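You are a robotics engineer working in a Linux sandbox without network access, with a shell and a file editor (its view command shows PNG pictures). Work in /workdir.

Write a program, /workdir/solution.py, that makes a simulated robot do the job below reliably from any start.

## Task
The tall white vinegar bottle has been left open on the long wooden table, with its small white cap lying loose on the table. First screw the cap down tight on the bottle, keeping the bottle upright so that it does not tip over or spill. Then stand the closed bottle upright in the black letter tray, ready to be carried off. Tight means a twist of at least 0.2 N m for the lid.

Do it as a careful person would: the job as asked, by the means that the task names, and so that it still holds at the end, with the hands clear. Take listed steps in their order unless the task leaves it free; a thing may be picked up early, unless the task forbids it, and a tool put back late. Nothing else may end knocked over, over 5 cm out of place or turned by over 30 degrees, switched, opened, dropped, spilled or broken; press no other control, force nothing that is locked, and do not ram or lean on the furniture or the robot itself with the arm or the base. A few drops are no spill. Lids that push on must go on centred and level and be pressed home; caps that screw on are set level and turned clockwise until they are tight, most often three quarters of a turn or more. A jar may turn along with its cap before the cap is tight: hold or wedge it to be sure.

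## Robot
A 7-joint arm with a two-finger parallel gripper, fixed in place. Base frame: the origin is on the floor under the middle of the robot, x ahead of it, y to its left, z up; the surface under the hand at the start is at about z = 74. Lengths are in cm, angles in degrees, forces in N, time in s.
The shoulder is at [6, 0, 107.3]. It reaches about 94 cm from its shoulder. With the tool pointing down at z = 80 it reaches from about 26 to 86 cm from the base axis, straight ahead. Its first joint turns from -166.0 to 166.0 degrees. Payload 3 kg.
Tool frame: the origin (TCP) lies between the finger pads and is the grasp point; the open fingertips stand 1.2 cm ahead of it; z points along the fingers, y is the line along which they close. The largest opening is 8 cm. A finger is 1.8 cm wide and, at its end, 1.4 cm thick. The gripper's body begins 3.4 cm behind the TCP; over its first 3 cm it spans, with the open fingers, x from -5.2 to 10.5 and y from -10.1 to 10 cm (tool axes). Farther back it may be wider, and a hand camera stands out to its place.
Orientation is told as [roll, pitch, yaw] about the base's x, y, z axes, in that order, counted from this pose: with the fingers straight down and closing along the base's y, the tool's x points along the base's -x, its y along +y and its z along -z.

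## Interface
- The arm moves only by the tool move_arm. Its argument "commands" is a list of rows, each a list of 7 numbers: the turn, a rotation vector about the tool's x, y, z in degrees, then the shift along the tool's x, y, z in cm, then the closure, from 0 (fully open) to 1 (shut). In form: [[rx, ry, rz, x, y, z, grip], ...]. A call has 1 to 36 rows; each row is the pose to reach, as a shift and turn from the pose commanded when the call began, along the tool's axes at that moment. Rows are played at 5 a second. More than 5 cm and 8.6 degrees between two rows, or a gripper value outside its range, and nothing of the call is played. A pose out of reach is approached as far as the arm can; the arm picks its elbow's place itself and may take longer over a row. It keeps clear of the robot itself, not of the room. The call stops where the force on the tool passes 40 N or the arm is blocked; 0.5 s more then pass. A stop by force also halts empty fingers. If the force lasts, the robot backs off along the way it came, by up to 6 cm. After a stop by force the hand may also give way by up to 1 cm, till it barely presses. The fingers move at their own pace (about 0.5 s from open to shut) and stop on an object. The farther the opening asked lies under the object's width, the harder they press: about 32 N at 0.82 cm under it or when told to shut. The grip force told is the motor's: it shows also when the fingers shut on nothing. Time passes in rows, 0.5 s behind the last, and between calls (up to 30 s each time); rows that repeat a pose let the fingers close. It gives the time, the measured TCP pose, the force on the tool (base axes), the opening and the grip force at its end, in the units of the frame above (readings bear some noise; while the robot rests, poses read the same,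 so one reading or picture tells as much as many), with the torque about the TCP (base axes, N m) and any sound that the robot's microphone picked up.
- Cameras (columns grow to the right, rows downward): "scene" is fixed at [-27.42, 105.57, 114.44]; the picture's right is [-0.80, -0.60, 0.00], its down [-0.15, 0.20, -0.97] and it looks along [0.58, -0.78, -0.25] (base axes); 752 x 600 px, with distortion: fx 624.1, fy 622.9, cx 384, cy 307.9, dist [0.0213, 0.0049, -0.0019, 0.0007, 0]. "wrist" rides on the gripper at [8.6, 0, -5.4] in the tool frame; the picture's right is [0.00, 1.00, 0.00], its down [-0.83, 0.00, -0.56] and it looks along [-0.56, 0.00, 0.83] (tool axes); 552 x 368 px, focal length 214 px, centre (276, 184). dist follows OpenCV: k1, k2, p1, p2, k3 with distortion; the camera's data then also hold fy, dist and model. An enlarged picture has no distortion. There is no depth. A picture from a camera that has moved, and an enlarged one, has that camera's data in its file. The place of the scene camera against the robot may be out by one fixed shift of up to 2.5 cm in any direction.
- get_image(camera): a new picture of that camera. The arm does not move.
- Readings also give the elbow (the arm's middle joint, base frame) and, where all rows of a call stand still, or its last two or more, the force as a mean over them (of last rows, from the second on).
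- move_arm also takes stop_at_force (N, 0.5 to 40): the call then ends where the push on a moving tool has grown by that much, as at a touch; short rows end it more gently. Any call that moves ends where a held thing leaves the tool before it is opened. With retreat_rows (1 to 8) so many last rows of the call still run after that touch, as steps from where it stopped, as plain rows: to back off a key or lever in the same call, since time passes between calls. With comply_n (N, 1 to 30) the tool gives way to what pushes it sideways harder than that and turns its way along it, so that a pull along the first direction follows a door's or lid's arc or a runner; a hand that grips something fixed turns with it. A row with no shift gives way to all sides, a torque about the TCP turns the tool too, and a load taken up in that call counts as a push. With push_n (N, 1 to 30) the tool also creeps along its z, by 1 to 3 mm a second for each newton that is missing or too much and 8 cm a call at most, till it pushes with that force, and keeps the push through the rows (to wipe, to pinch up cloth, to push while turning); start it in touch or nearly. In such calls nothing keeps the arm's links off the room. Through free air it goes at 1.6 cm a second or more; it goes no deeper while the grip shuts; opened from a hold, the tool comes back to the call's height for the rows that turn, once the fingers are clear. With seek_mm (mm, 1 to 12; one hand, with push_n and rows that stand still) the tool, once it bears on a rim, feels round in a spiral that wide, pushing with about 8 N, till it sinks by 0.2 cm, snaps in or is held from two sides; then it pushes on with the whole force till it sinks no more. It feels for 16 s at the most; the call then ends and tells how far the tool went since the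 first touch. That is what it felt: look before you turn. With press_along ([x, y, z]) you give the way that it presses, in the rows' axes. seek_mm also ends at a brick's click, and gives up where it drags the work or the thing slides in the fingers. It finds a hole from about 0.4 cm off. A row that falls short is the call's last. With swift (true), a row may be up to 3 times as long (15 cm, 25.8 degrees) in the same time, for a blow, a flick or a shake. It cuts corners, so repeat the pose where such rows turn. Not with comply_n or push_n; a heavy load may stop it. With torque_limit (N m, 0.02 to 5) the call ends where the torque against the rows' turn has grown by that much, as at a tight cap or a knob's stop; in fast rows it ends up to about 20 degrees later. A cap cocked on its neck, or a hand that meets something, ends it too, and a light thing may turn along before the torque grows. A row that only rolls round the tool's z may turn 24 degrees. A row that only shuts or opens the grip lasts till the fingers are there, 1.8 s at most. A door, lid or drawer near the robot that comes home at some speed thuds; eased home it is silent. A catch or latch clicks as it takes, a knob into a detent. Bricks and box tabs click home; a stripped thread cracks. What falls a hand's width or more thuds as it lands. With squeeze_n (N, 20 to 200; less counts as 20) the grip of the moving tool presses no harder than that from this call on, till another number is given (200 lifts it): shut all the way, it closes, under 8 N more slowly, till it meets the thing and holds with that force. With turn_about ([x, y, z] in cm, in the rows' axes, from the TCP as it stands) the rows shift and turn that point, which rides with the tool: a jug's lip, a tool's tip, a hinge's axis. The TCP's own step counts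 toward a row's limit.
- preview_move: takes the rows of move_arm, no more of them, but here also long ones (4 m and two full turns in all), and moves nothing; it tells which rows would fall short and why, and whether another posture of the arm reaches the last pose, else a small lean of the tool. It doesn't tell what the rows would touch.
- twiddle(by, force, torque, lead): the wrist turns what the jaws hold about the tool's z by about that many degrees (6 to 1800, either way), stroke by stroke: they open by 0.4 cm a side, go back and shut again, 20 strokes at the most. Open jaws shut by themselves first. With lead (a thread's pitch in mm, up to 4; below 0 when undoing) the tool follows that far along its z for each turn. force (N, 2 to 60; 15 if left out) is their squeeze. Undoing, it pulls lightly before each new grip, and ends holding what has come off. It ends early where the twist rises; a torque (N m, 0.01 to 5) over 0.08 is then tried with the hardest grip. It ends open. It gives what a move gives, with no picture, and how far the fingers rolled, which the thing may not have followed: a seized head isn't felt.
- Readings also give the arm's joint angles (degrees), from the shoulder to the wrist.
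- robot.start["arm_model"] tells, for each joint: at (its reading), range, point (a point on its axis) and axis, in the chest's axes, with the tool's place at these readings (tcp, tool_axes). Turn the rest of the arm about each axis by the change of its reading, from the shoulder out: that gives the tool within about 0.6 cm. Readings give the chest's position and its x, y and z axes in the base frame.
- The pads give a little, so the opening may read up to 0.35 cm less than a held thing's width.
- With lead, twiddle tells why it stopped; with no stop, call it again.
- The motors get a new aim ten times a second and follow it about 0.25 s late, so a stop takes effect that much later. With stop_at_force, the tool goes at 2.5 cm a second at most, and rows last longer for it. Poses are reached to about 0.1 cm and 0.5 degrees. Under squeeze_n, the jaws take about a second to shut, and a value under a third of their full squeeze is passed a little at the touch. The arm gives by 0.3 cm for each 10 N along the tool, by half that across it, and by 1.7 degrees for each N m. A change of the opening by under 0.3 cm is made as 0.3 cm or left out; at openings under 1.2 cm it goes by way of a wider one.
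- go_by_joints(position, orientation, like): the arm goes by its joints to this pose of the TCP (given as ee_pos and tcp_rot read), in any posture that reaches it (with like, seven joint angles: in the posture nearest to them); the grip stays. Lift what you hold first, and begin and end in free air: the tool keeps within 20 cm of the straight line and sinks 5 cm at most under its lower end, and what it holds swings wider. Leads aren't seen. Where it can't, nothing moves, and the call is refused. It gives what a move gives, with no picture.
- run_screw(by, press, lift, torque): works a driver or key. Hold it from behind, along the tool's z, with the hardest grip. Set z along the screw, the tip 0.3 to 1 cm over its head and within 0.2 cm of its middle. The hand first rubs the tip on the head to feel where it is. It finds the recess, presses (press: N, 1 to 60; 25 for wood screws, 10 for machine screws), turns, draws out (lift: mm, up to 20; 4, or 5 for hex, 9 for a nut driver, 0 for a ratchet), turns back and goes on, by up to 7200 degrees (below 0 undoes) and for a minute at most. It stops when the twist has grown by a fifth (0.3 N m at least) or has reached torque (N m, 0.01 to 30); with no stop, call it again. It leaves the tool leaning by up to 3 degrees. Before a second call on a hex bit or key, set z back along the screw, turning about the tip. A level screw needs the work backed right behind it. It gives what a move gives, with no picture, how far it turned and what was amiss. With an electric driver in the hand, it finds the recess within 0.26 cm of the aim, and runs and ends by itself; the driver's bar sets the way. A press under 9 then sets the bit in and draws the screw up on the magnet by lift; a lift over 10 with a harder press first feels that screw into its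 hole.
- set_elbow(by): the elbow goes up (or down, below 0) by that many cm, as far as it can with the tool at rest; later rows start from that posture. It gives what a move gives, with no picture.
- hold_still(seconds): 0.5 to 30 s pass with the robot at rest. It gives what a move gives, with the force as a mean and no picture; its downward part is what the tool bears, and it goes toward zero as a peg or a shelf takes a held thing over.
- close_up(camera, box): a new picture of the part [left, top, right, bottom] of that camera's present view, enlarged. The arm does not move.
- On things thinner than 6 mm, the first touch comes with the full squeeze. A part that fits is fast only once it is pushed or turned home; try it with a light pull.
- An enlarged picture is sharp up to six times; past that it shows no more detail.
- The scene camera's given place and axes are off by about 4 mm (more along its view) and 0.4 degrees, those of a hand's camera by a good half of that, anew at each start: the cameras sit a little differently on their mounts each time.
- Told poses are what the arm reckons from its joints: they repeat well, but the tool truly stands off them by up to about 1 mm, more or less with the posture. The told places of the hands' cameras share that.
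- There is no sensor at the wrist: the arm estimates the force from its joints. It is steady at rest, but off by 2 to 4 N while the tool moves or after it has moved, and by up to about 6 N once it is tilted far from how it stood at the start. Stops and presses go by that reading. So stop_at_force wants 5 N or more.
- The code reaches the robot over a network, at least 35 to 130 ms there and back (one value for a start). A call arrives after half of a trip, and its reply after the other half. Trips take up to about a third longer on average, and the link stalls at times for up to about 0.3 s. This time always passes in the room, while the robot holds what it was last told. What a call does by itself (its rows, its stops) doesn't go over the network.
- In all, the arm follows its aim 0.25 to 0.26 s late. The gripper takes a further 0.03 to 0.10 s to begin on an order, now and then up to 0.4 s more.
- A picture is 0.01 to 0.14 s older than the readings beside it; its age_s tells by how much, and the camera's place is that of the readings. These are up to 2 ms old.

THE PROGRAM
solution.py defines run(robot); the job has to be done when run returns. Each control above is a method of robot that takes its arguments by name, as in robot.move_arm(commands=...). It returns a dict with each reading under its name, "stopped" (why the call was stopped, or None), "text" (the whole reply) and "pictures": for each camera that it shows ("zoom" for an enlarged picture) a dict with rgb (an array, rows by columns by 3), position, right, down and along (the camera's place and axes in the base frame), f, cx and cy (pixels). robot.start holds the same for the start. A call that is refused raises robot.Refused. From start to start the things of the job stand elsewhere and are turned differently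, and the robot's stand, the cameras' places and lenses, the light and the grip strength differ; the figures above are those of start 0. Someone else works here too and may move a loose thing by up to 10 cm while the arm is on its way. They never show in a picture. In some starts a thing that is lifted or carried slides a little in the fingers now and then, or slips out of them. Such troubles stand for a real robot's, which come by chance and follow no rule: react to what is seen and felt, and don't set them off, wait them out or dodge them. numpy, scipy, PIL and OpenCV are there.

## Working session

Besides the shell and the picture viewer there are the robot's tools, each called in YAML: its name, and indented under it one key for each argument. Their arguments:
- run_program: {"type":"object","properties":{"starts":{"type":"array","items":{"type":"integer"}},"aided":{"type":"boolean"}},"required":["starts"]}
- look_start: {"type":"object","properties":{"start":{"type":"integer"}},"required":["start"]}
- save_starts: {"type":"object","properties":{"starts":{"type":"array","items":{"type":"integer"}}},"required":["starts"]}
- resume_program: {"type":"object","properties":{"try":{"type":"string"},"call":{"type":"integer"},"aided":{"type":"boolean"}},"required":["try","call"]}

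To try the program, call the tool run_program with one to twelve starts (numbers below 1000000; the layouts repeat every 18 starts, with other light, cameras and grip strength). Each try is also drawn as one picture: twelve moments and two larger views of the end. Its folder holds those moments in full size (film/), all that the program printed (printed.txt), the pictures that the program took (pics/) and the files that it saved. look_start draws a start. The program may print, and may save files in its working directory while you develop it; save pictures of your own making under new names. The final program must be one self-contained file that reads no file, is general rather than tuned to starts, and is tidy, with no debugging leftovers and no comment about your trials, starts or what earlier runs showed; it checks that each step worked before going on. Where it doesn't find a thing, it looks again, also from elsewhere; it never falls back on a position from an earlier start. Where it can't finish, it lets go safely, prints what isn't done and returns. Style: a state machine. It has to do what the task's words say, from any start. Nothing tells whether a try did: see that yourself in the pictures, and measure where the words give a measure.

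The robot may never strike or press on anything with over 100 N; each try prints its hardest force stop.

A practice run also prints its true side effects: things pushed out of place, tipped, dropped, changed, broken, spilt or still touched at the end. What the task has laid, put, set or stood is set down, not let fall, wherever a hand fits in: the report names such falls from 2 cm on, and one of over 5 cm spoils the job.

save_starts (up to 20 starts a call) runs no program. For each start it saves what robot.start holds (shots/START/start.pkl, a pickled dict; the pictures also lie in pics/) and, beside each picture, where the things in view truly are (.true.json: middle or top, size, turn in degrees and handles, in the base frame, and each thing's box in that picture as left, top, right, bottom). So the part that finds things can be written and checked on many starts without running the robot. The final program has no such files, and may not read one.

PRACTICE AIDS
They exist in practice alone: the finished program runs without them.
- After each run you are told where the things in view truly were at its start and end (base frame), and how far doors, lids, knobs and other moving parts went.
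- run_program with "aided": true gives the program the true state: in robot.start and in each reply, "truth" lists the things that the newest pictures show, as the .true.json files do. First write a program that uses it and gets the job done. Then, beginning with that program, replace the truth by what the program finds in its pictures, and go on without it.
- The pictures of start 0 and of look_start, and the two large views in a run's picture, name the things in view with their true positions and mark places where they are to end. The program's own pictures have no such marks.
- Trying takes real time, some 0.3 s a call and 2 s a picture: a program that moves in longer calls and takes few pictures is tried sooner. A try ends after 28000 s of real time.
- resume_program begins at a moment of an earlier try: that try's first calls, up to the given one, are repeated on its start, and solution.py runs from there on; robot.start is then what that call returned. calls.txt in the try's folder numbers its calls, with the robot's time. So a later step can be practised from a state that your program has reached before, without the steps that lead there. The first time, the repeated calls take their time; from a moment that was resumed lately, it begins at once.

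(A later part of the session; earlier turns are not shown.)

```bash
cd /workdir/dev && cat see.py
```

```text
"""Screw the loose cap onto the vinegar bottle, then stand the bottle in the letter tray.

A state machine (class Job) does the work; things are found with the hand camera alone.
Lengths are in cm, angles in degrees, forces in N and twists in N m.
"""
import cv2
import numpy as np
from scipy import ndimage, optimize
from scipy.spatial.transform import Rotation

# The robot.
SHOULDER = np.array([6.0, 0.0])
FINGERS_DOWN = np.diag([-1.0, 1.0, -1.0])
UP = np.array([0.0, 0.0, 1.0])
FULL_OPENING = 8.0
FINGERTIP = 1.2

# The things. Profiles list (height, radius).
TABLE_Z = 74.0
BOTTLE_HEIGHT = 25.3
BOTTLE_RADIUS = 4.0
NECK_RADIUS = 1.52
MOUTH_RADIUS = 1.37
CAP_RADIUS = 1.8
CAP_HEIGHT = 1.6
CAPPED_HEIGHT = 25.65
GAP_HEIGHT = 23.97
BODY_PROFILE = [(0.0, 3.6), (0.6, 4.0), (17.3, 4.0), (18.5, 3.75), (23.0, 1.55)]
OPEN_PROFILE = BODY_PROFILE + [(BOTTLE_HEIGHT, NECK_RADIUS)]
CAPPED_PROFILE = BODY_PROFILE + [(24.0, NECK_RADIUS), (24.1, CAP_RADIUS), (CAPPED_HEIGHT, CAP_RADIUS)]
TRAY_HALF = np.array([12.8, 17.0])
TRAY_WALL = 6.0
TRAY_FLOOR = 0.4
TRAY_LIP = 2.4
TRAY_BEVEL = 7.0


# ---------------------------------------------------------------- geometry

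def heading(angle):
    """Level unit vector(s) at that angle from the base's x."""
    angle = np.radians(angle)
    return np.stack([np.cos(angle), np.sin(angle)], -1)


def bearing(xy):
    """Direction of a place, seen from the shoulder."""
    return float(np.degrees(np.arctan2(xy[1] - SHOULDER[1], xy[0] - SHOULDER[0])))


def reach(xy):
    return np.linalg.norm(np.asarray(xy)[..., :2] - SHOULDER, axis=-1)


def at_height(xy, z):
    xy = np.asarray(xy, float)[..., :2]
    return np.concatenate([xy, np.broadcast_to(z, xy.shape[:-1])[..., None]], -1)


def tool_axes(yaw, lean=0.0):
    """Fingers down; a lean above 0 swings them toward the camera's side."""
    return (Rotation.from_euler('z', yaw, degrees=True).as_matrix() @ FINGERS_DOWN
            @ Rotation.from_euler('y', lean, degrees=True).as_matrix())


def square_grid(centre, half, step):
    ticks = np.arange(-half, half + step / 2, step)
    return np.stack(np.meshgrid(centre[0] + ticks, centre[1] + ticks), -1)


def distance_to_segment(points, start, end):
    span = end - start
    along = np.clip((points - start) @ span / max(span @ span, 1e-9), 0, 1)
    return np.linalg.norm(points - start - along[..., None] * span, axis=-1)


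def peaks(score, floor, spacing, count):
    """Indices of the highest local maxima."""
    found = np.argwhere((score == ndimage.maximum_filter(score, spacing)) & (score > floor))
    return sorted(map(tuple, found), key=lambda index: -score[index])[:count]


# ---------------------------------------------------------------- seeing

def remount(pose, mount):
    """A told camera pose, corrected by a shift and a turn along the camera's own axes."""
    position, axes = pose
    return position + axes @ mount[:3], axes @ Rotation.from_rotvec(mount[3:], degrees=True).as_matrix()


class View:
    """One picture of the hand camera, with its geometry."""

    def __init__(self, picture, told, mount):
        self.rgb = np.asarray(picture['rgb'], np.float32)
        self.focal = picture['f']
        self.middle = np.array([picture['cx'], picture['cy']])
        self.told = told
        self.position, self.axes = remount(told, mount)
        high, low = self.rgb.max(2), self.rgb.min(2)
        self.white_level = np.percentile(high, 85)
        self.bright = high / self.white_level
        self.pale = (1.5 * low - 0.5 * high) / self.white_level
        self.clear = np.ones(high.shape, np.float32)

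    def project(self, points):
        local = (points - self.position) @ self.axes
        return self.middle + self.focal * local[..., :2] / np.maximum(local[..., 2:], 0.1)

    def sample(self, image, points):
        """The image's values where those points appear; 0 outside the picture."""
        pixels = np.clip(self.project(points) - 0.5, -9, 9999).astype(np.float32)
        grid = pixels if pixels.ndim == 3 else pixels.reshape(-1, 1, 2)
        return cv2.remap(image, grid, None, cv2.INTER_LINEAR).reshape(pixels.shape[:-1] + image.shape[2:])

    def sees(self, points):
        return self.sample(self.clear, points) > 0.99

    def hide(self, points):
        """Leave out the part of the picture that a convex thing covers."""
        pixels = np.clip(self.project(np.reshape(points, (-1, 3))), -2000, 2000).astype(np.int32)
        cv2.fillConvexPoly(self.clear, cv2.convexHull(pixels), 0.0)

    def hide_fingers(self, position, axes, opening):
        for side in (-1, 1):
            corners = [(x, side * (opening / 2 + y), z) for x in (-1.4, 1.4)
                       for y, z in ((-0.4, 1.6), (1.9, 1.6), (3.2, -3.0), (-0.4, -3.0), (3.2, -4.0), (0, -4.0))]
            self.hide(position + np.array(corners) @ axes.T)
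        self.clear[int(0.94 * len(self.clear)):] = 0

    def hide_bottle(self, foot):
        heights, radii = np.array(CAPPED_PROFILE).T
        rings = foot[:2] + (radii[:, None, None] + 1.0) * heading(np.arange(0, 360, 20))
        self.hide(at_height(rings, foot[2] + heights[:, None]))


def find_circles(view, image, centre, half, z, radius, cells, count):
    """Places and scores (up to 1) of level circles at height z that are brighter inside."""
    step = radius / cells
    grid = at_height(square_grid(centre, half + 1.5 * radius, step), z)
    plan = cv2.GaussianBlur(view.sample(image, grid), (0, 0), 0.8)
    seen = cv2.erode(view.sees(grid).astype(np.float32), np.ones((5, 5)))
    slope_y, slope_x = np.gradient(plan)
    weight = seen / (np.hypot(slope_x, slope_y) + 0.012)
    offsets = square_grid((0, 0), cells + 2, 1)
    span = np.linalg.norm(offsets, axis=-1)
    ring = np.exp(-0.5 * ((span - cells) / 0.6) ** 2)
    inward = -offsets * (ring / ring.sum() / np.maximum(span, 1))[..., None]
    score = cv2.filter2D(slope_x * weight, -1, inward[..., 0]) + cv2.filter2D(slope_y * weight, -1, inward[..., 1])
    score[np.linalg.norm(grid[..., :2] - centre[:2], axis=-1) > half] = 0
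    return [(grid[index][:2], float(score[index])) for index in peaks(score, 0.2, 7, count)]


def trace_circle(view, image, centre, z, radius, slack):
    """Fit a level circle that is brighter inside; returns its centre, radius and clear edge points."""
    rays = heading(np.arange(0, 360, 4))
    for width in (slack, 0.7 * slack):
        spans = radius + np.linspace(-width, width, 41)
        points = at_height(centre + spans[None, :, None] * rays[:, None], z)
        fall = -ndimage.gaussian_filter1d(view.sample(image, points), 3, axis=1, order=1, mode='nearest')
        mass = np.maximum(fall, 1e-9) ** 2 * (np.abs(np.arange(41) - fall.argmax(1)[:, None]) <= 5)
        edge = centre + (mass @ spans / mass.sum(1))[:, None] * rays
        fit = optimize.least_squares(lambda c: np.linalg.norm(edge - c[:2], axis=1) - c[2],
                                     [*centre, radius], loss='cauchy', f_scale=0.015)
        centre, radius = fit.x[:2], fit.x[2]
    return centre, radius, at_height(edge[(np.abs(fit.fun) < 0.03) & (fall.max(1) > 0.003)], z)


def fit_outline(view, whiteness, xy, floor, profile, half, gap=0.3):
    """Match the outline of a white, round, upright thing within half of xy; returns its place and a score up to 1."""
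    levels = np.linspace(profile[0][0], profile[-1][0], 40)
    radii = np.interp(levels, *np.array(profile).T)
    scale = (view.position[2] - floor) / (view.position[2] - floor - levels)
    centres = view.position[:2] + (xy - view.position[:2]) * scale[:, None]
    normals = np.tile(heading(np.arange(0, 360, 6)), (len(levels), 1))
    level = np.repeat(np.arange(len(levels)), 60)
    shadow = centres[level] + (radii * scale)[level, None] * normals
    outline = (np.linalg.norm(shadow[:, None] - centres, axis=-1) - radii * scale).min(1) > -0.03
    normals, level = normals[outline], level[outline]
    places = square_grid(xy, half, half / 6).reshape(-1, 1, 2)
    inner, outer = (at_height(places + (radii[level, None] + offset) * normals, floor + levels[level])
                    for offset in (-gap, gap))
    seen = view.sees(inner) & view.sees(outer)
    contrast = np.linalg.norm(view.sample(view.rgb, inner) - view.sample(view.rgb, outer), axis=-1) / view.white_level
    white = np.maximum(view.sample(whiteness, inner), levels[level] > BODY_PROFILE[-1][0])
    score = (np.tanh(contrast / 0.15) * white * seen).sum(1) / np.maximum(seen.sum(1), 0.8 * len(level))
    return places[score.argmax(), 0], float(score.max())


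def spot_bottle(view, centre, half, floor, capped):
    """The likeliest place of the upright bottle near centre, and its score."""
    whiteness = np.clip((view.pale - 0.15) / 0.2, 0, 1)
    step = 0.5
    grid = square_grid(centre, half + 6, step)
    span = np.linalg.norm(square_grid((0, 0), 6, step), axis=-1)
    filled, framed = [], []
    for level, radius in ((2, 4.0), (7, 4.0), (12, 4.0), (17, 4.0), (20, 3.0)):
        points = at_height(grid, floor + level)
        plan = np.where(view.sees(points), view.sample(whiteness, points), 0.5)
        for means, region in ((filled, span < radius - 0.5), (framed, np.abs(span - radius - 1) < 0.6)):
            means.append(cv2.filter2D(plan, -1, region / region.sum()))
    score = np.mean(filled, 0) * np.min(filled, 0) * (1 - 0.8 * np.mean(framed, 0))
    score[np.linalg.norm(grid - centre[:2], axis=-1) > half] = 0
    profile = CAPPED_PROFILE if capped else OPEN_PROFILE
    fits = [fit_outline(view, whiteness, grid[index], floor, profile, 2.4) for index in peaks(score, 0.1, 7, 15)]
    if not fits:
        return None, 0.0
    return fit_outline(view, whiteness, max(fits, key=lambda found: found[1])[0], floor, profile, 0.6)


def spot_cap(view, centre, half, floor):
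    """The likeliest place of the loose cap near centre, and its score."""
    top = floor + CAP_HEIGHT
    disc = square_grid((0, 0), 0.9, 0.3).reshape(-1, 2)
    best = (None, 0.0)
    for xy, score in find_circles(view, view.pale, centre, half, top, CAP_RADIUS, 7, 12):
        face = view.sample(view.pale, at_height(xy + disc, top))
        around = view.sample(view.pale, at_height(xy + 3.2 * heading(np.arange(0, 360, 15)), floor))
        score *= np.clip(face.min() / 0.4, 0, 1) * np.clip(0.7 + face.min() - np.median(around), 0, 1)
        if score > best[1]:
            best = (xy, float(score))
    return best


def tray_corners(xy, angle, floor):
    """The tray's corners in space; angle is the way from its open front to its back."""
    across, along = TRAY_HALF
    side = [(-along, 0), (-along, TRAY_LIP), (TRAY_BEVEL - along, TRAY_WALL), (along, TRAY_WALL), (along, 0)]
    return np.array([[*(xy + s * across * heading(angle + 90) + d * heading(angle)), floor + h]
                     for s in (-1, 1) for d, h in side])


def tray_likeness(view, shade, xy, angle, floor, gap, share=0.75):
    """How well the outline of a black tray in that place matches the picture, from 0 to 1.

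    It is marked down where less than that share of the outline is in view.
    """
    corners = tray_corners(xy, angle, floor) - view.position
    shadow = view.position[:2] + corners[:, :2] * (floor - view.position[2]) / corners[:, 2:]
    hull = cv2.convexHull(shadow.astype(np.float32))[:, 0].astype(float)
    sides = np.roll(hull, -1, 0) - hull
    lengths = np.linalg.norm(sides, axis=1)
    marks = np.linspace(0, lengths.sum(), 120, endpoint=False)
    side = np.searchsorted(lengths.cumsum(), marks, side='right')
    tangents = sides[side] / lengths[side, None]
    points = hull[side] + (marks - (lengths.cumsum() - lengths)[side])[:, None] * tangents
    outward = gap * tangents[:, ::-1] * (1, -1)
    inner, outer = at_height(points - outward, floor), at_height(points + outward, floor)
    seen = view.sees(inner) & view.sees(outer)
    inside, outside = view.sample(shade, inner) + 0.02, view.sample(shade, outer) + 0.02
    step = np.tanh(np.maximum(outside / inside - 1, 0) / 0.6) * np.clip((0.65 - inside) / 0.2, 0, 1)
    return float((step * seen).sum() / max(seen.sum(), share * len(seen)))


def spot_tray(view, centre, half, floor):
    """The likeliest place (x, y, angle) of the tray near centre, and its score."""
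    grid = at_height(square_grid(centre, half + 25, 1.0), floor + TRAY_WALL / 2)
    seen = view.sees(grid).astype(np.float32)
    black = view.sample(np.clip((0.48 - view.bright) / 0.15, 0, 1), grid) * seen
    offsets = square_grid((0, 0), 25, 1)
    allowed = (np.linalg.norm(grid[..., :2] - centre[:2], axis=-1) <= half) & (reach(grid) > 40)

    def mean_over(region):
        kernel = (region / region.sum()).astype(np.float32)
        cover = cv2.filter2D(seen, -1, kernel, borderType=cv2.BORDER_CONSTANT)
        return cv2.filter2D(black, -1, kernel, borderType=cv2.BORDER_CONSTANT) / np.maximum(cover, 0.01), cover

    def rough_fit(angle):
        margin = (np.abs(offsets @ heading([angle + 90, angle]).T) - TRAY_HALF).max(-1)
        inside, cover = mean_over(margin < 0)
        outside, _ = mean_over((margin > 1) & (margin < 4))
        score = (inside ** 2 - outside) * allowed * (cover > 0.5)
        index = np.unravel_index(score.argmax(), score.shape)
        return np.array([*grid[index][:2], angle]), score[index]

    def fine_fit(pose):
        for gap in (2.0, 0.7):
            shade = cv2.GaussianBlur(view.bright, (0, 0), 1.2 * gap)
            simplex = pose + np.vstack([np.zeros(3), np.diag([gap, gap, 2 * gap])])
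            fit = optimize.minimize(lambda p: -tray_likeness(view, shade, p[:2], p[2], floor, gap), pose,
                                    method='Nelder-Mead', options=dict(initial_simplex=simplex, xatol=0.1, fatol=0.01))
            pose = fit.x
        return pose, -fit.fun

    first, fill = max(map(rough_fit, range(0, 180, 6)), key=lambda found: found[1])
    if fill < 0.25:
        return None, 0.0
    guesses = [pose + (0, 0, turn) for pose in (first, rough_fit(first[2] + 90)[0]) for turn in (0, -180)]
    return max(map(fine_fit, guesses), key=lambda found: found[1])


def find_mouth(view, guess, slack):
    """The open mouth near guess (x, y, z): its centre and edge points, or None."""
    for xy, _ in find_circles(view, -view.bright, guess, slack, guess[2], MOUTH_RADIUS, 30, 3):
        xy, radius, edge = trace_circle(view, -view.bright, xy, guess[2], MOUTH_RADIUS, 0.14)
        if len(edge) > 50 and abs(radius - MOUTH_RADIUS) < 0.12:
            return at_height(xy, guess[2]), edge
    return None


def find_top(view, guess, slack):
    """The middle of the cap's top on the bottle near guess (x, y, z), and its score."""
    profile = [(-CAP_HEIGHT, CAP_RADIUS), (0.0, CAP_RADIUS)]
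    whiteness = np.clip((view.pale - 0.1) / 0.15, 0, 1)
    xy = guess[:2]
    for half, gap in ((slack, 0.2), (0.3, 0.1), (0.1, 0.07)):
        xy, score = fit_outline(view, whiteness, xy, guess[2], profile, half, gap)
    return xy, score


def find_held_foot(view, expected):
    """How high the foot of the closed bottle in the hand is, told by the dark gap under its cap."""
    toward = view.position[:2] - expected[:2]
    side = expected[:2] + CAP_RADIUS * heading(np.degrees(np.arctan2(toward[1], toward[0])) + np.arange(-30, 31, 5))
    heights = expected[2] + np.arange(-2.5, 0.8, 0.05)[:, None]
    below, gap, above = (view.sample(view.bright, at_height(side + 0 * heights[..., None], heights + GAP_HEIGHT + up))
                         for up in (-0.4, 0.0, 0.35))
    darkness = (np.minimum(below, above) / (gap + 0.02)).mean(1)
    return float(heights[ndimage.gaussian_filter1d(darkness, 2).argmax(), 0])


def tray_has_moved(view, tray, floor):
    """Does the part of the tray that is in view match clearly better somewhere else?"""
    shade = cv2.GaussianBlur(view.bright, (0, 0), 1.5)
    shifts = square_grid((0, 0), 11, 1.0).reshape(-1, 2)
    scores = np.array([tray_likeness(view, shade, tray[:2] + shift, tray[2], floor, 1.2, 0.3) for shift in shifts])
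    return scores.max() > scores[np.linalg.norm(shifts, axis=1) < 1.5].max() + 0.08


def calibrate(sightings, mouth):
    """The camera's mount error and the mouth's place, from edge points seen in several poses."""
    def misfit(x):
        errors = []
        for view, edge in sightings:
            position, axes = remount(view.told, x[:6])
            rays = (edge - view.position) @ view.axes @ axes.T
            hits = position + rays * (x[8] - position[2]) / rays[:, 2:]
            errors.append((np.linalg.norm(hits[:, :2] - x[6:8], axis=1) - x[9]) / (0.01 * np.sqrt(len(edge))))
        return np.concatenate(errors + [x[:3] / 0.25, x[3:6] / 0.25, [(x[8] - mouth[2]) / 0.5]])

    fit = optimize.least_squares(misfit, [0, 0, 0, 0, 0, 0, *mouth, MOUTH_RADIUS])
    return (fit.x[:6], fit.x[6:9]) if fit.cost < 40 else None


def is_bare_wood(views, points):
    """For each point: does any of the views show the bare table there?"""
    wood = np.zeros(points.shape[:-1], bool)
    for view in views:
        red, green, blue = np.moveaxis(view.sample(view.rgb, points), -1, 0)
        wood |= (view.sees(points) & (red > 0.65 * view.white_level) & (blue < 0.62 * red)
                 & (green > 0.5 * red) & (green < 0.85 * red))
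    return wood
```

```bash
cd /workdir/dev && cat act.py
```

```text
# ---------------------------------------------------------------- moving

class Unfinished(Exception):
    """The job cannot go on; the message says why."""


class Slipped(Exception):
    """What the fingers held has left them."""


class Hand:
    """The arm, its gripper and its camera."""

    def __init__(self, robot):
        self.robot = robot
        self.closure = 0.0
        self.held_width = None
        self.mount = np.zeros(6)
        self.note(robot.start)
        picture = robot.start['pictures']['wrist']
        self.camera_offset = self.axes.T @ (picture['position'] - self.position)
        self.camera_axes = self.axes.T @ np.column_stack([picture[name] for name in ('right', 'down', 'along')])
        self.focal = picture['f']
        self.frame = np.array(picture['rgb'].shape[1::-1])

    def note(self, reply):
        self.position = np.array(reply['ee_pos'], float)
        self.axes = Rotation.from_euler('xyz', reply['tcp_rot'], degrees=True).as_matrix() @ FINGERS_DOWN
        self.force = np.array(reply['force'], float)
        self.twist = reply['moment'][2]
        self.opening = reply['opening']
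        self.stopped = reply.get('stopped')

    @property
    def yaw(self):
        """The hand's yaw, counted within the range that the wrist can roll through."""
        lowest = bearing(self.position) - 135
        return (np.degrees(np.arctan2(-self.axes[0, 1], self.axes[1, 1])) - lowest) % 360 + lowest

    @property
    def lean(self):
        return np.degrees(np.arctan2(-self.axes[:2, 2] @ heading(self.yaw), -self.axes[2, 2]))

    @property
    def camera(self):
        return self.position + self.axes @ self.camera_offset, self.axes @ self.camera_axes

    def play(self, rows, **options):
        self.note(self.robot.move_arm(commands=[[*map(float, row), self.closure] for row in rows], **options))
        if self.held_width and self.opening < self.held_width - 0.4:
            self.held_width = None
            raise Slipped

    def go(self, position, yaw=None, lean=0.0, pace=4.0, arc=False, **options):
        """Ease to a pose, in a straight line or in an arc round the robot. True if it wasn't stopped."""
        def spread(point):
            return [bearing(point), reach(point), point[2]] if arc else point

        start = np.array([*spread(self.position), self.yaw, self.lean])
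        end = np.array([*spread(position), self.yaw if yaw is None else yaw, lean])

        def pose(share):
            a, b, z, turn, tilt = start + share * (end - start)
            return at_height(SHOULDER + b * heading(a) if arc else (a, b), z), tool_axes(turn, tilt)

        fastest = np.linalg.norm(np.diff([pose(share)[0] for share in np.linspace(0, 1, 21)], axis=0), axis=1).max()
        count = 1.5 * max(20 * fastest / pace, np.linalg.norm(end[3:] - start[3:]) / 7.5, 1)
        legs = int(np.ceil(count / 35))
        shares = np.linspace(0, 1, int(np.ceil(count / legs)) + 1)[1:]
        for leg in range(legs):
            rows = []
            for share in [*(shares ** 2 * (3 - 2 * shares)), 1]:
                point, axes = pose((leg + share) / legs)
                turn = Rotation.from_matrix(self.axes.T @ axes).as_rotvec(degrees=True)
                rows.append([*turn, *(self.axes.T @ (point - self.position))])
            self.play(rows, **options)
            if self.stopped:
                return False
        return True

    def settle(self, position, yaw=None, lean=0.0):
        """Go to a pose close by and correct what is left over."""
        yaw = self.yaw if yaw is None else yaw
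        for _ in range(4):
            self.go(position, yaw, lean, pace=1.0)
            if np.linalg.norm((self.position - position) * (1, 1, 0.3)) < 0.05:
                break

    def shift(self, by, pace=0.3, **options):
        """Move the commanded pose by a short step in the base frame. True if it wasn't stopped."""
        count = int(np.clip(np.ceil(np.linalg.norm(by) / pace), 1, 36))
        self.play([[0, 0, 0, *(self.axes.T @ by * k / count)] for k in range(1, count + 1)], **options)
        return not self.stopped

    def roll(self, angle, pace, **options):
        """Turn clockwise about the fingers' direction. True if it wasn't stopped."""
        count = int(np.ceil(abs(angle) / pace))
        self.play([[0, 0, angle * k / count, 0, 0, 0] for k in range(1, count + 1)], **options)
        return not self.stopped

    def stay(self, rows=3, **options):
        self.play([np.zeros(6)] * rows, **options)

    def touch_down(self, lowest):
        """Sink gently until something bears the hand or what it holds. False if nothing does above that height."""
        for _ in range(4):
            before = self.position[2]
            if self.shift((lowest - before) * UP, pace=0.25, stop_at_force=6):
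                return False
            if before - self.position[2] < 0.15:
                break
        return True

    def open_to(self, width):
        self.held_width = None
        self.closure = 1 - width / FULL_OPENING
        self.stay()

    def grip(self, width):
        """Shut the fingers; True if they hold something of that width."""
        self.open_to(0.0)
        if -0.35 < self.opening - width < 0.1:
            self.held_width = width
        return self.held_width is not None

    def look(self):
        view = View(self.robot.get_image(camera='wrist')['pictures']['wrist'], self.camera, self.mount)
        view.hide_fingers(self.position, self.axes, self.opening)
        return view

    def look_closely(self, point, half):
        """An enlarged view of what lies within half of a point."""
        position, axes = remount(self.camera, self.mount)
        local = (point - position) @ axes
        size = np.minimum(np.array([1.5, 1.0]) * max(self.focal * half / local[2], 31), self.frame / 2)
        middle = np.clip(self.frame / 2 + self.focal * local[:2] / local[2], size, self.frame - size)
        box = [int(edge) for edge in (*(middle - size), *(middle + size))]
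        return View(self.robot.close_up(camera='wrist', box=box)['pictures']['zoom'], self.camera, self.mount)


# ---------------------------------------------------------------- the job

class Job:
    """The state machine: each state is a method that returns the name of the next one."""

    VISITS = 12
    WIDE = 6.5
    GRIP_DEPTH = 1.1
    MOST_SLIDE = 0.6
    PRESS = 34.0
    TIGHT = 0.2
    LEAST_WEIGHT = 4.0
    EASY_REACH = 80.0

    def __init__(self, robot):
        self.hand = Hand(robot)
        self.table = TABLE_Z
        self.bottle = self.cap = self.tray = None
        self.calibrated = self.capped = self.tight = self.placed = False
        self.cap_in_hand = np.zeros(3)
        self.hold_height = 0.0
        self.views = []

    def run(self):
        state, visits = 'survey', {}
        try:
            while state != 'done':
                visits[state] = visits.get(state, 0) + 1
                if visits[state] > self.VISITS:
                    raise Unfinished(f'the step {state} keeps failing')
                try:
                    state = getattr(self, state)()
                except Slipped:
                    state = 'recover'
        except (Unfinished, self.hand.robot.Refused) as trouble:
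            print(f'Stopping: {trouble}.')
            self.let_go()
        if not self.tight:
            print('Not done: the cap is not known to be screwed down tight.')
        if not self.placed:
            print('Not done: the bottle is not known to stand in the tray.')

    # ---- where things are

    @property
    def rim(self):
        return self.table + BOTTLE_HEIGHT

    @property
    def top(self):
        """The height of the closed bottle's top, where it now stands."""
        return self.table + CAPPED_HEIGHT + (TRAY_FLOOR if self.outside_tray(self.bottle) < 0 else 0)

    @property
    def tray_axes(self):
        """The tray's level axes: across it, and from its front to its back."""
        return heading([self.tray[2] + 90, self.tray[2]])

    def outside_tray(self, places):
        """How far places lie outside the tray's walls (below 0: inside)."""
        return (np.abs((places - self.tray[:2]) @ self.tray_axes.T) - TRAY_HALF).max(-1)

    def crowds_cap(self, places):
        """Would a bottle at these places be in the way of the hand or wrist when it fetches the cap?"""
        outward = heading(bearing(self.cap))
        return distance_to_segment(places, self.cap + 5 * outward, self.cap - 14 * outward) < 17

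    def free_spot(self):
        """The nearest bare spot for the bottle that is clear of the cap, the tray and the table's edge."""
        step = 0.5
        grid = square_grid(self.bottle, 45, step)
        distance = np.linalg.norm(grid - self.bottle, axis=-1)
        bare = is_bare_wood(self.views, at_height(grid, self.table)) | (distance < BOTTLE_RADIUS + 1.5)
        room = ndimage.distance_transform_edt(ndimage.median_filter(bare, 5)) * step
        crowded = ndimage.binary_dilation(self.crowds_cap(grid), iterations=3)
        berth = min(7.5, np.linalg.norm(self.bottle - self.cap) - 0.1)
        for needed in (7.5, 6.0):
            fits = (room > needed) & ~crowded & (reach(grid) > 32) & (reach(grid) < 66) & (self.outside_tray(grid) > 7)
            for spot in grid[fits][np.argsort(distance[fits])]:
                if distance_to_segment(self.cap, self.bottle, spot) > berth:
                    return spot
        raise Unfinished('the bottle is in the way of the cap and there is no room for it elsewhere')

    def spot_in_tray(self):
        """Where to stand the bottle: near the tray's middle, as far as the arm reaches, and clear of its walls."""
        places = square_grid((0, 0), 11, 0.5).reshape(-1, 2) @ self.tray_axes + self.tray[:2]
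        places = places[self.outside_tray(places) < -BOTTLE_RADIUS - 2.5]
        cost = np.linalg.norm(places - self.tray[:2], axis=1) + 10 * np.maximum(reach(places) - self.EASY_REACH, 0)
        return places[cost.argmin()]

    def way_to_tray(self):
        """Places and clearances for the bottle's foot: low and in over the tray's front, or else over its wall."""
        here, spot = self.bottle, self.spot_in_tray()
        if self.outside_tray(here) < 0:
            return [(spot, 2.0)]
        across = (here - self.tray[:2]) @ self.tray_axes[0]
        front = -TRAY_HALF[1] - BOTTLE_RADIUS - 1
        corner, gate = (self.tray[:2] + (np.clip(across, -side, side), front) @ self.tray_axes
                        for side in (TRAY_HALF[0] + 8, 6))
        gaps = self.outside_tray(np.linspace(here, corner, 30))
        if gaps.min() > min(gaps[0], BOTTLE_RADIUS + 1) - 0.2 and reach([corner, gate]).max() < self.EASY_REACH:
            return [(corner, 2.0), *((place, TRAY_LIP + 1.6) for place in (corner, gate, spot))]
        return [(place, TRAY_WALL + 1.3) for place in (here, spot)]

    # ---- looking

    def travel(self, position, yaw, lean=0.0):
        """Go somewhere above the bottle's height, rising first."""
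        hand = self.hand
        if hand.position[2] < self.rim + 5:
            hand.go(at_height(hand.position, self.rim + 6), lean=hand.lean)
        if not hand.go(position, yaw, lean, arc=True):
            raise Unfinished(f'the arm was stopped on its way ({hand.stopped})')

    def overlook(self, direction, distance):
        """Look down on the table from high up, note where the things are and tell which were seen."""
        hand, seen = self.hand, set()

        def note(name, found, enough):
            place, score = found
            if score > enough and reach(place) > 22:
                setattr(self, name, place)
                seen.add(name)

        self.travel(at_height(SHOULDER + distance * heading(direction), self.table + 50), direction, 20)
        if not hand.held_width and hand.opening < self.WIDE - 0.5:
            hand.open_to(self.WIDE)
        view = hand.look()
        self.views.append(view)
        note('bottle', spot_bottle(view, hand.position, 55, self.table, self.capped), 0.78)
        if not (self.capped or hand.held_width):
            note('cap', spot_cap(view, hand.position, 55, self.table), 0.8)
        if 'bottle' in seen:
            view.hide_bottle(at_height(self.bottle, self.table))
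        note('tray', spot_tray(view, hand.position, 60, self.table), 0.75)
        return seen

    def search(self, *names):
        """Look where these things last were, then from place to place, until all have been seen."""
        seen = set()
        for name in names:
            last = getattr(self, name)
            middle = bearing(self.hand.position if last is None else last)
            stands = [] if last is None else [(middle, np.clip(reach(last) - 8, 34, 60))]
            stands += [(middle + turn, distance) for turn in (0, 25, -25, 50, -50, 75, -75) for distance in (40, 56)]
            for direction, distance in stands:
                if name not in seen and -45 < direction < 105:
                    seen |= self.overlook(direction, distance)
            if name not in seen:
                raise Unfinished(f'cannot see the {name}')

    def sight_mouth(self, guess):
        view = self.hand.look_closely(guess, 3.7)
        return view, find_mouth(view, guess, 1.5)

    def hover_over_mouth(self, turn):
        """Bring the hand over the open bottle and measure where its mouth is. False if it isn't there."""
        for height in (12, 6.5):
            self.travel(at_height(self.bottle, self.rim + height), bearing(self.bottle) + turn)
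            _, found = self.sight_mouth(at_height(self.bottle, self.rim))
            if found is None:
                return False
            self.bottle = found[0][:2]
        return True

    def hover_over_top(self, turn, lean=0.0):
        """Bring the hand over the closed bottle and measure where its cap is. False if it isn't there."""
        top = at_height(self.bottle, self.top)
        self.travel(top + 6 * UP, bearing(top) + turn, lean)
        place, score = find_top(self.hand.look_closely(top, 4), top, 1.8)
        if score > 0.45:
            self.bottle = place
        return score > 0.45

    def carries_well(self):
        """Note how low the closed bottle hangs. False if it has slid in the fingers or the tray has been moved."""
        hand = self.hand
        view = hand.look()
        expected = hand.position - (CAPPED_HEIGHT - self.GRIP_DEPTH) * UP
        foot = at_height(expected, find_held_foot(view, expected))
        self.hold_height = hand.position[2] - foot[2]
        view.hide_bottle(foot)
        return expected[2] - foot[2] < self.MOST_SLIDE and not tray_has_moved(view, self.tray, self.table)

    # ---- handling

    def take(self, position, width, lean=0.0):
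        """Come down on a thing from above and grip it. False, with the hand clear again, if it isn't held."""
        hand = self.hand
        if hand.go(position + 2.8 * UP, lean=lean):
            hand.settle(position, lean=lean)
            if not hand.stopped and hand.grip(width):
                return True
        self.release()
        return False

    def release(self):
        """Open the fingers and rise off what they held."""
        self.hand.open_to(self.WIDE)
        self.hand.shift(3.5 * UP, stop_at_force=7)

    def lift_weighs(self, height):
        """Lift what the fingers hold; does the bottle's weight come with it?"""
        hand = self.hand
        before = hand.force[2]
        hand.shift(height * UP)
        hand.stay()
        return min(before, 1.0) - hand.force[2] > self.LEAST_WEIGHT

    def cap_is_fast(self):
        """Try the held cap with a light pull. One that has not caught the thread is left lifted off."""
        level = self.hand.position[2]
        return self.lift_weighs(1.5) and self.hand.touch_down(level - 1)

    def feel_twist(self):
        """Turn clockwise and average the noisy twist over a number of short strokes; 0 if the turn is stopped."""
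        twists = []
        for angle in [45] + 12 * [7]:
            if not self.hand.roll(angle, 5):
                return 0.0
            twists.append(self.hand.twist)
        return np.mean(twists[1:])

    def move_bottle(self, place, clearance, **options):
        """Carry the held bottle to a place, with its foot that high over the table. True if it wasn't stopped."""
        goal = at_height(place, self.table + clearance + self.hold_height)
        return self.hand.go(goal, bearing(place), self.hand.lean, pace=1.5, **options)

    def stand_bottle(self):
        """Lower the held bottle until it stands, and let go of it."""
        hand = self.hand
        if not hand.touch_down(self.rim - 2):
            raise Unfinished('nothing bears the bottle where it was to stand')
        self.bottle = hand.position[:2]
        self.release()

    def let_go(self):
        """Put down whatever the fingers hold and lift the hand clear."""
        hand = self.hand
        try:
            if hand.held_width == 2 * CAP_RADIUS and not self.capped:
                self.put_cap_back()
            elif hand.held_width:
                self.stand_bottle()
            hand.go(at_height(hand.position, max(hand.position[2], self.rim + 12)), lean=hand.lean)
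        except (Unfinished, Slipped, hand.robot.Refused):
            print('Not done: the hand could not be emptied and lifted clear.')

    # ---- states

    def survey(self):
        self.search('bottle', 'cap', 'tray')
        return 'measure'

    def find_bottle(self):
        """The open bottle is not where it was: look for it and carry on."""
        self.search('bottle')
        if self.hand.held_width:
            return 'seat_cap'
        return 'find_cap' if self.calibrated else 'measure'

    def measure(self):
        """Look at the mouth from five sides to learn how the camera sits on the hand."""
        mouth, sightings = at_height(self.bottle, self.rim), []
        self.calibrated = False
        for height, turn, lean in ((11, 0, 0), (5.5, 0, 0), (5.5, 75, 0), (6.7, 75, -25), (5.5, 150, 0)):
            self.travel(mouth + height * UP, bearing(mouth) + turn, lean)
            view, found = self.sight_mouth(mouth)
            if found is None:
                return 'find_bottle'
            sightings.append((view, found[1]))
        fit = calibrate(sightings, mouth)
        if fit is None:
            return 'find_bottle'
        self.hand.mount, mouth = fit
        self.bottle, self.table, self.calibrated = mouth[:2], mouth[2] - BOTTLE_HEIGHT, True
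        return 'find_cap'

    def find_cap(self):
        self.views.clear()
        self.search('cap', 'bottle')
        return 'make_room' if self.crowds_cap(self.bottle) else 'pick_cap'

    def make_room(self):
        """Set the open bottle aside, by its neck, to where the arm can get at the cap."""
        hand = self.hand
        self.overlook(bearing(self.bottle) + 15, np.clip(reach(self.bottle) + 4, 34, 60))
        spot = self.free_spot()
        hand.open_to(self.WIDE)
        if self.hover_over_mouth(0) and self.take(at_height(self.bottle, self.rim - 0.15), 2 * NECK_RADIUS):
            self.hold_height = hand.position[2] - self.table
            if self.lift_weighs(1.3):
                self.move_bottle(spot, 1.3, stop_at_force=6)
            self.stand_bottle()
        return 'find_cap'

    def pick_cap(self):
        """Close in on the cap, looking again at each stage, and pick it up."""
        hand = self.hand
        yaw = bearing(self.cap)
        top = self.table + CAP_HEIGHT
        hand.open_to(self.WIDE)
        self.travel(at_height(self.cap + 6.5 * heading(yaw), self.rim + 7), yaw)
        for height, slack in ((self.rim + 7, 12), (top + 15, 2), (top + 6.5, 1)):
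            if not hand.go(at_height(self.cap + 6.5 * heading(yaw), height), yaw):
                return 'find_cap'
            view = hand.look_closely(at_height(self.cap, top), slack + 2.5)
            place, score = spot_cap(view, self.cap, slack, self.table)
            if score < 0.7 or np.linalg.norm(place - self.cap) > 2:
                return 'find_cap'
            self.cap = place
        self.cap, _, _ = trace_circle(view, view.pale, self.cap, top, CAP_RADIUS, 0.3)
        if not self.take(at_height(self.cap, top - 0.22), 2 * CAP_RADIUS):
            return 'find_cap'
        self.cap_in_hand = hand.axes.T @ (at_height(self.cap, top) - hand.position) * (1, 0, 1)
        hand.go(hand.position + 4 * UP, pace=2)
        return 'seat_cap'

    def seat_cap(self):
        """Set the cap level on the neck, where it sinks below the rim.

        If it doesn't clearly sink, the rim's height is felt beside the middle and places nearby are tried.
        """
        hand = self.hand
        if not self.hover_over_mouth(160):
            return 'find_bottle'
        yaw = hand.yaw
        on_rim = at_height(self.bottle, self.rim + CAP_HEIGHT) - tool_axes(yaw) @ self.cap_in_hand
        beside = 0.6 * heading(yaw + 90)
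        nearby = [*(0.11 * heading(np.arange(0, 360, 60))), *(0.2 * heading(np.arange(30, 360, 60)))]
        sunk, clear = on_rim[2] - 0.6, on_rim[2] + 1.5
        for aside in [(0, 0), beside, (0, 0), *nearby]:
            hand.settle(at_height(on_rim[:2] + aside, clear), yaw)
            if not hand.touch_down(on_rim[2] - 2.5):
                return 'find_bottle'
            if aside is beside:
                sunk, clear = hand.position[2] - 0.5, hand.position[2] + 0.3
            elif hand.position[2] < sunk:
                return 'run_down'
            hand.shift((clear - hand.position[2]) * UP)
        return 'put_cap_back'

    def put_cap_back(self):
        """Lay the cap where it was, to begin afresh."""
        hand = self.hand
        self.travel(at_height(self.cap, self.rim + 7), bearing(self.cap))
        if not (hand.go(at_height(self.cap, self.table + 4.5)) and hand.touch_down(self.table)):
            raise Unfinished('the cap cannot be put back')
        self.release()
        return 'measure'

    def run_down(self):
        """Turn the cap down its thread, as far as it runs freely."""
        hand = self.hand
        hand.stay(3, push_n=8)
        level = hand.position[2]
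        for _ in range(2):
            hand.roll(130, 8, push_n=8)
        hand.stay(6, push_n=1)
        self.bottle = hand.position[:2]
        if level - hand.position[2] < 0.15 and not self.cap_is_fast():
            return 'seat_cap'
        self.capped = True
        self.release()
        return 'tighten'

    def tighten(self):
        """The bottle would turn along with its cap, so the fingertips press it onto the table while they turn."""
        hand = self.hand
        hand.open_to(2.3)
        if not self.hover_over_top(100):
            return 'review'
        hand.settle(at_height(self.bottle, self.top + FINGERTIP + 0.6))
        if not hand.touch_down(self.top + FINGERTIP - 0.8):
            return 'review'
        give = at_height(-0.008 * heading(bearing(self.bottle)), -0.036)
        load = 0.0
        for _ in range(3):
            step = self.PRESS - hand.force[2]
            load += step
            hand.shift(step * give, pace=0.2)
        yaw = hand.yaw
        twist = self.feel_twist()
        hand.shift(-load * give)
        hand.shift(1.5 * UP)
        hand.go(hand.position, yaw)
        self.tight = twist - self.feel_twist() >= self.TIGHT
        return 'review' if self.tight else 'tighten'

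    def review(self):
        """Look where the closed bottle and the tray stand, and choose what is left to do."""
        self.search('bottle', 'tray')
        self.placed = self.outside_tray(self.bottle) < -BOTTLE_RADIUS - 1
        if not self.tight:
            return 'tighten'
        return 'done' if self.placed else 'lift_bottle'

    def lift_bottle(self):
        """Lift the bottle by its cap, with the hand leaning so that it reaches far into the tray."""
        lean = -np.clip(20 + 3 * (reach(self.spot_in_tray()) - self.EASY_REACH), 20, 33)
        if not (self.hover_over_top(0, lean)
                and self.take(at_height(self.bottle, self.top - self.GRIP_DEPTH), 2 * CAP_RADIUS, lean)):
            return 'review'
        self.tight = self.lift_weighs(2.0)
        return 'carry' if self.tight and self.carries_well() else 'set_down'

    def carry(self):
        """Carry the bottle into the tray. If anything is amiss, stand it down early, but not on the tray's edge."""
        hand = self.hand
        for place, clearance in self.way_to_tray():
            arrived = self.move_bottle(place, clearance, stop_at_force=6)
            if self.carries_well() and arrived:
                continue
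            if abs(self.outside_tray(hand.position[:2])) > BOTTLE_RADIUS + 0.5:
                break
            self.move_bottle(hand.position, clearance)
            self.move_bottle(place, clearance)
        return 'set_down'

    def set_down(self):
        self.stand_bottle()
        return 'review'

    def recover(self):
        """Something has slipped out of the fingers: get clear, then look where it is."""
        place = self.hand.position[:2]
        self.release()
        if self.capped:
            self.bottle = place
            return 'review'
        return 'regrip_cap' if np.linalg.norm(place - self.bottle) < CAP_RADIUS else 'find_cap'

    def regrip_cap(self):
        """Where the cap has fallen onto the neck and hides the mouth, take hold of it there."""
        if self.hover_over_mouth(160) or not self.take(at_height(self.bottle, self.top), 2 * CAP_RADIUS):
            return 'find_cap'
        return 'run_down' if self.cap_is_fast() else 'seat_cap'


def run(robot):
    Job(robot).run()
```

```bash
cd /workdir/dev && cat harness.py ds.py m1.py; ls ../runs | tail -30
```

```text
import pickle, traceback, builtins
np.set_printoptions(precision=2, suppress=True, linewidth=200)
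LOG = open('log.txt', 'w')
def log(*a):
    LOG.write(' '.join(str(x) for x in a) + '\n'); LOG.flush()
class Spy:
    def __init__(s, robot):
        s.r = robot; s.start = robot.start; s.Refused = robot.Refused; s.truth = {}; s.n = 0; s.shots = []; s.last = robot.start; s.state = ''; s.job = None
        s.eat(robot.start)
    def eat(s, rep):
        s.fresh = set()
        for t in rep.get('truth') or []:
            if t['name'] in ('white vinegar bottle', 'lid', 'outgoing tray'):
                s.truth[t['name']] = t; s.fresh.add(t['name'])
    def brief(s):
        out = ''
        for k, n in (('white vinegar bottle', 'B'), ('lid', 'L'), ('outgoing tray', 'T')):
            if k in s.fresh: t = s.truth[k]; out += f" {n}{t['centre']} y{t['yaw']:.0f} t{t['tilt']}"
        if {'lid', 'white vinegar bottle'} <= s.fresh: out += f" rel {s.rel():.0f}"
        return out
    def rel(s): return (s.truth['lid']['yaw'] - s.truth['white vinegar bottle']['yaw'] + 180) % 360 - 180
    def __getattr__(s, name):
        f = getattr(s.r, name)
        def call(**kw):
            s.n += 1
            rep = f(**kw); s.eat(rep)
            if 'ee_pos' in rep:
                s.last = rep
                opts = {k: v for k, v in kw.items() if k != 'commands'}
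                extra = [l for l in rep['text'].split('\n') if 'sound' in l or 'heard' in l or 'thud' in l or 'click' in l]
                log(f"  {s.n} t={rep['t']} n={len(kw.get('commands', []))} {opts or ''} p={rep['ee_pos']} r={rep['tcp_rot']} F={rep['force']} Mz={rep['moment'][2]} o={rep['opening']} g={rep['grip_force']} q7={rep['joint angles'][6]}", (rep['stopped'] or '')[:110], *extra)
            else:
                log(f"  {s.n} {name}", s.brief())
                s.shots.append(dict(n=s.n, state=s.state, name=name, pic=list(rep['pictures'].values())[0], last={k: s.last[k] for k in ('ee_pos', 'tcp_rot', 'opening')}, told=s.job.hand.camera if s.job else None, mount=s.job.hand.mount if s.job else None, table=s.job.table if s.job else None, truth=rep.get('truth')))
            return rep
        return call
STATES = 'survey find_bottle measure find_cap make_room pick_cap seat_cap put_cap_back run_down tighten review lift_bottle carry set_down recover regrip_cap let_go'.split()
HELPERS = 'feel_twist carries_well lift_weighs cap_is_fast way_to_tray overlook hover_over_top'.split()
def spy_job(robot, cls=Job):
    spy = Spy(robot); job = cls(spy); job.spy = spy; spy.job = job; job.path = []; job.twists = []
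    for n in STATES:
        def wrap(n=n, f=getattr(job, n)):
            spy.state = n; log('STATE', n); job.path.append(n)
            r = f()
            log('  END', n, '->', r, 'bottle', job.bottle, 'cap', job.cap, 'tray', job.tray, 'table', round(job.table, 2))
            return r
        setattr(job, n, wrap)
    for n in HELPERS:
        def wrap(*a, n=n, f=getattr(job, n)):
            r = f(*a)
            if n == 'feel_twist': job.twists.append(r)
            log('  HELP', n, f'{r} slide {job.hold_height - 24.55:.2f}' if n == 'carries_well' else r)
            return r
        setattr(job, n, wrap)
    return job
def drive(job):
    try:
        job.run()
    except Exception:
        log(traceback.format_exc()); print('CRASH', traceback.format_exc()[-300:])
    print(' '.join(job.path).replace('survey measure find_cap ', '').replace('pick_cap seat_cap run_down tighten review', 'CAP').replace('lift_bottle carry set_down review', 'PUT'), np.round(np.array(job.twists[::2]) - job.twists[1::2], 2))
    pickle.dump(job.spy.shots, open('shots.pkl', 'wb'))
def run(robot):
    drive(spy_job(robot))
import pickle, numpy as np, cv2, sys
def load(run):
    return pickle.load(open(f'/workdir/runs/{run}/shots.pkl', 'rb'))
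def sheet(ims, cols, out, scale=1.0):
    h = max(i.shape[0] for i in ims); w = max(i.shape[1] for i in ims)
    rows = (len(ims) + cols - 1) // cols
    S = np.zeros((rows * h, cols * w, 3), np.uint8)
    for k, im in enumerate(ims):
        if im.ndim == 2: im = np.dstack([im] * 3)
        S[k // cols * h:k // cols * h + im.shape[0], k % cols * w:k % cols * w + im.shape[1]] = im
    if scale != 1: S = cv2.resize(S, None, fx=scale, fy=scale, interpolation=cv2.INTER_AREA)
    cv2.imwrite(out, S[:, :, ::-1])
import glob, numpy as np, sys
from ds import load
exec(open('see.py').read())
np.set_printoptions(precision=2,suppress=True)
for run in ('020_start44','020_start45','018_start26','018_start27'):
    S=load(run)
    for s in [s for s in S if s['state']=='measure'][:7]:
        T={t['name']:t for t in s['truth']}; b=np.array(T['white vinegar bottle']['centre'][:2])
        v=View(s['pic'],s['told'],s['mount']); g=at_height(s['last']['ee_pos'],99.3)
        out=''
        for xy,sc in find_circles(v,-v.bright,g,1.5,g[2],MOUTH_RADIUS,30,3):
            xy2,r,e=trace_circle(v,-v.bright,xy,g[2],MOUTH_RADIUS,0.14)
            out+=f' | {xy-b} sc {sc:.2f} -> {xy2-b} r {r:.2f} n {len(e)}'
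        print(run,s['n'],out)
018_start24
018_start25
018_start26
018_start27
018_start28
018_start29
019_start30
019_start31
019_start32
019_start33
019_start34
019_start35
019_start36
019_start37
019_start38
019_start39
019_start40
019_start41
020_start34
020_start42
020_start43
020_start44
020_start45
020_start46
020_start47
020_start48
020_start49
020_start50
020_start51
020_start52
```

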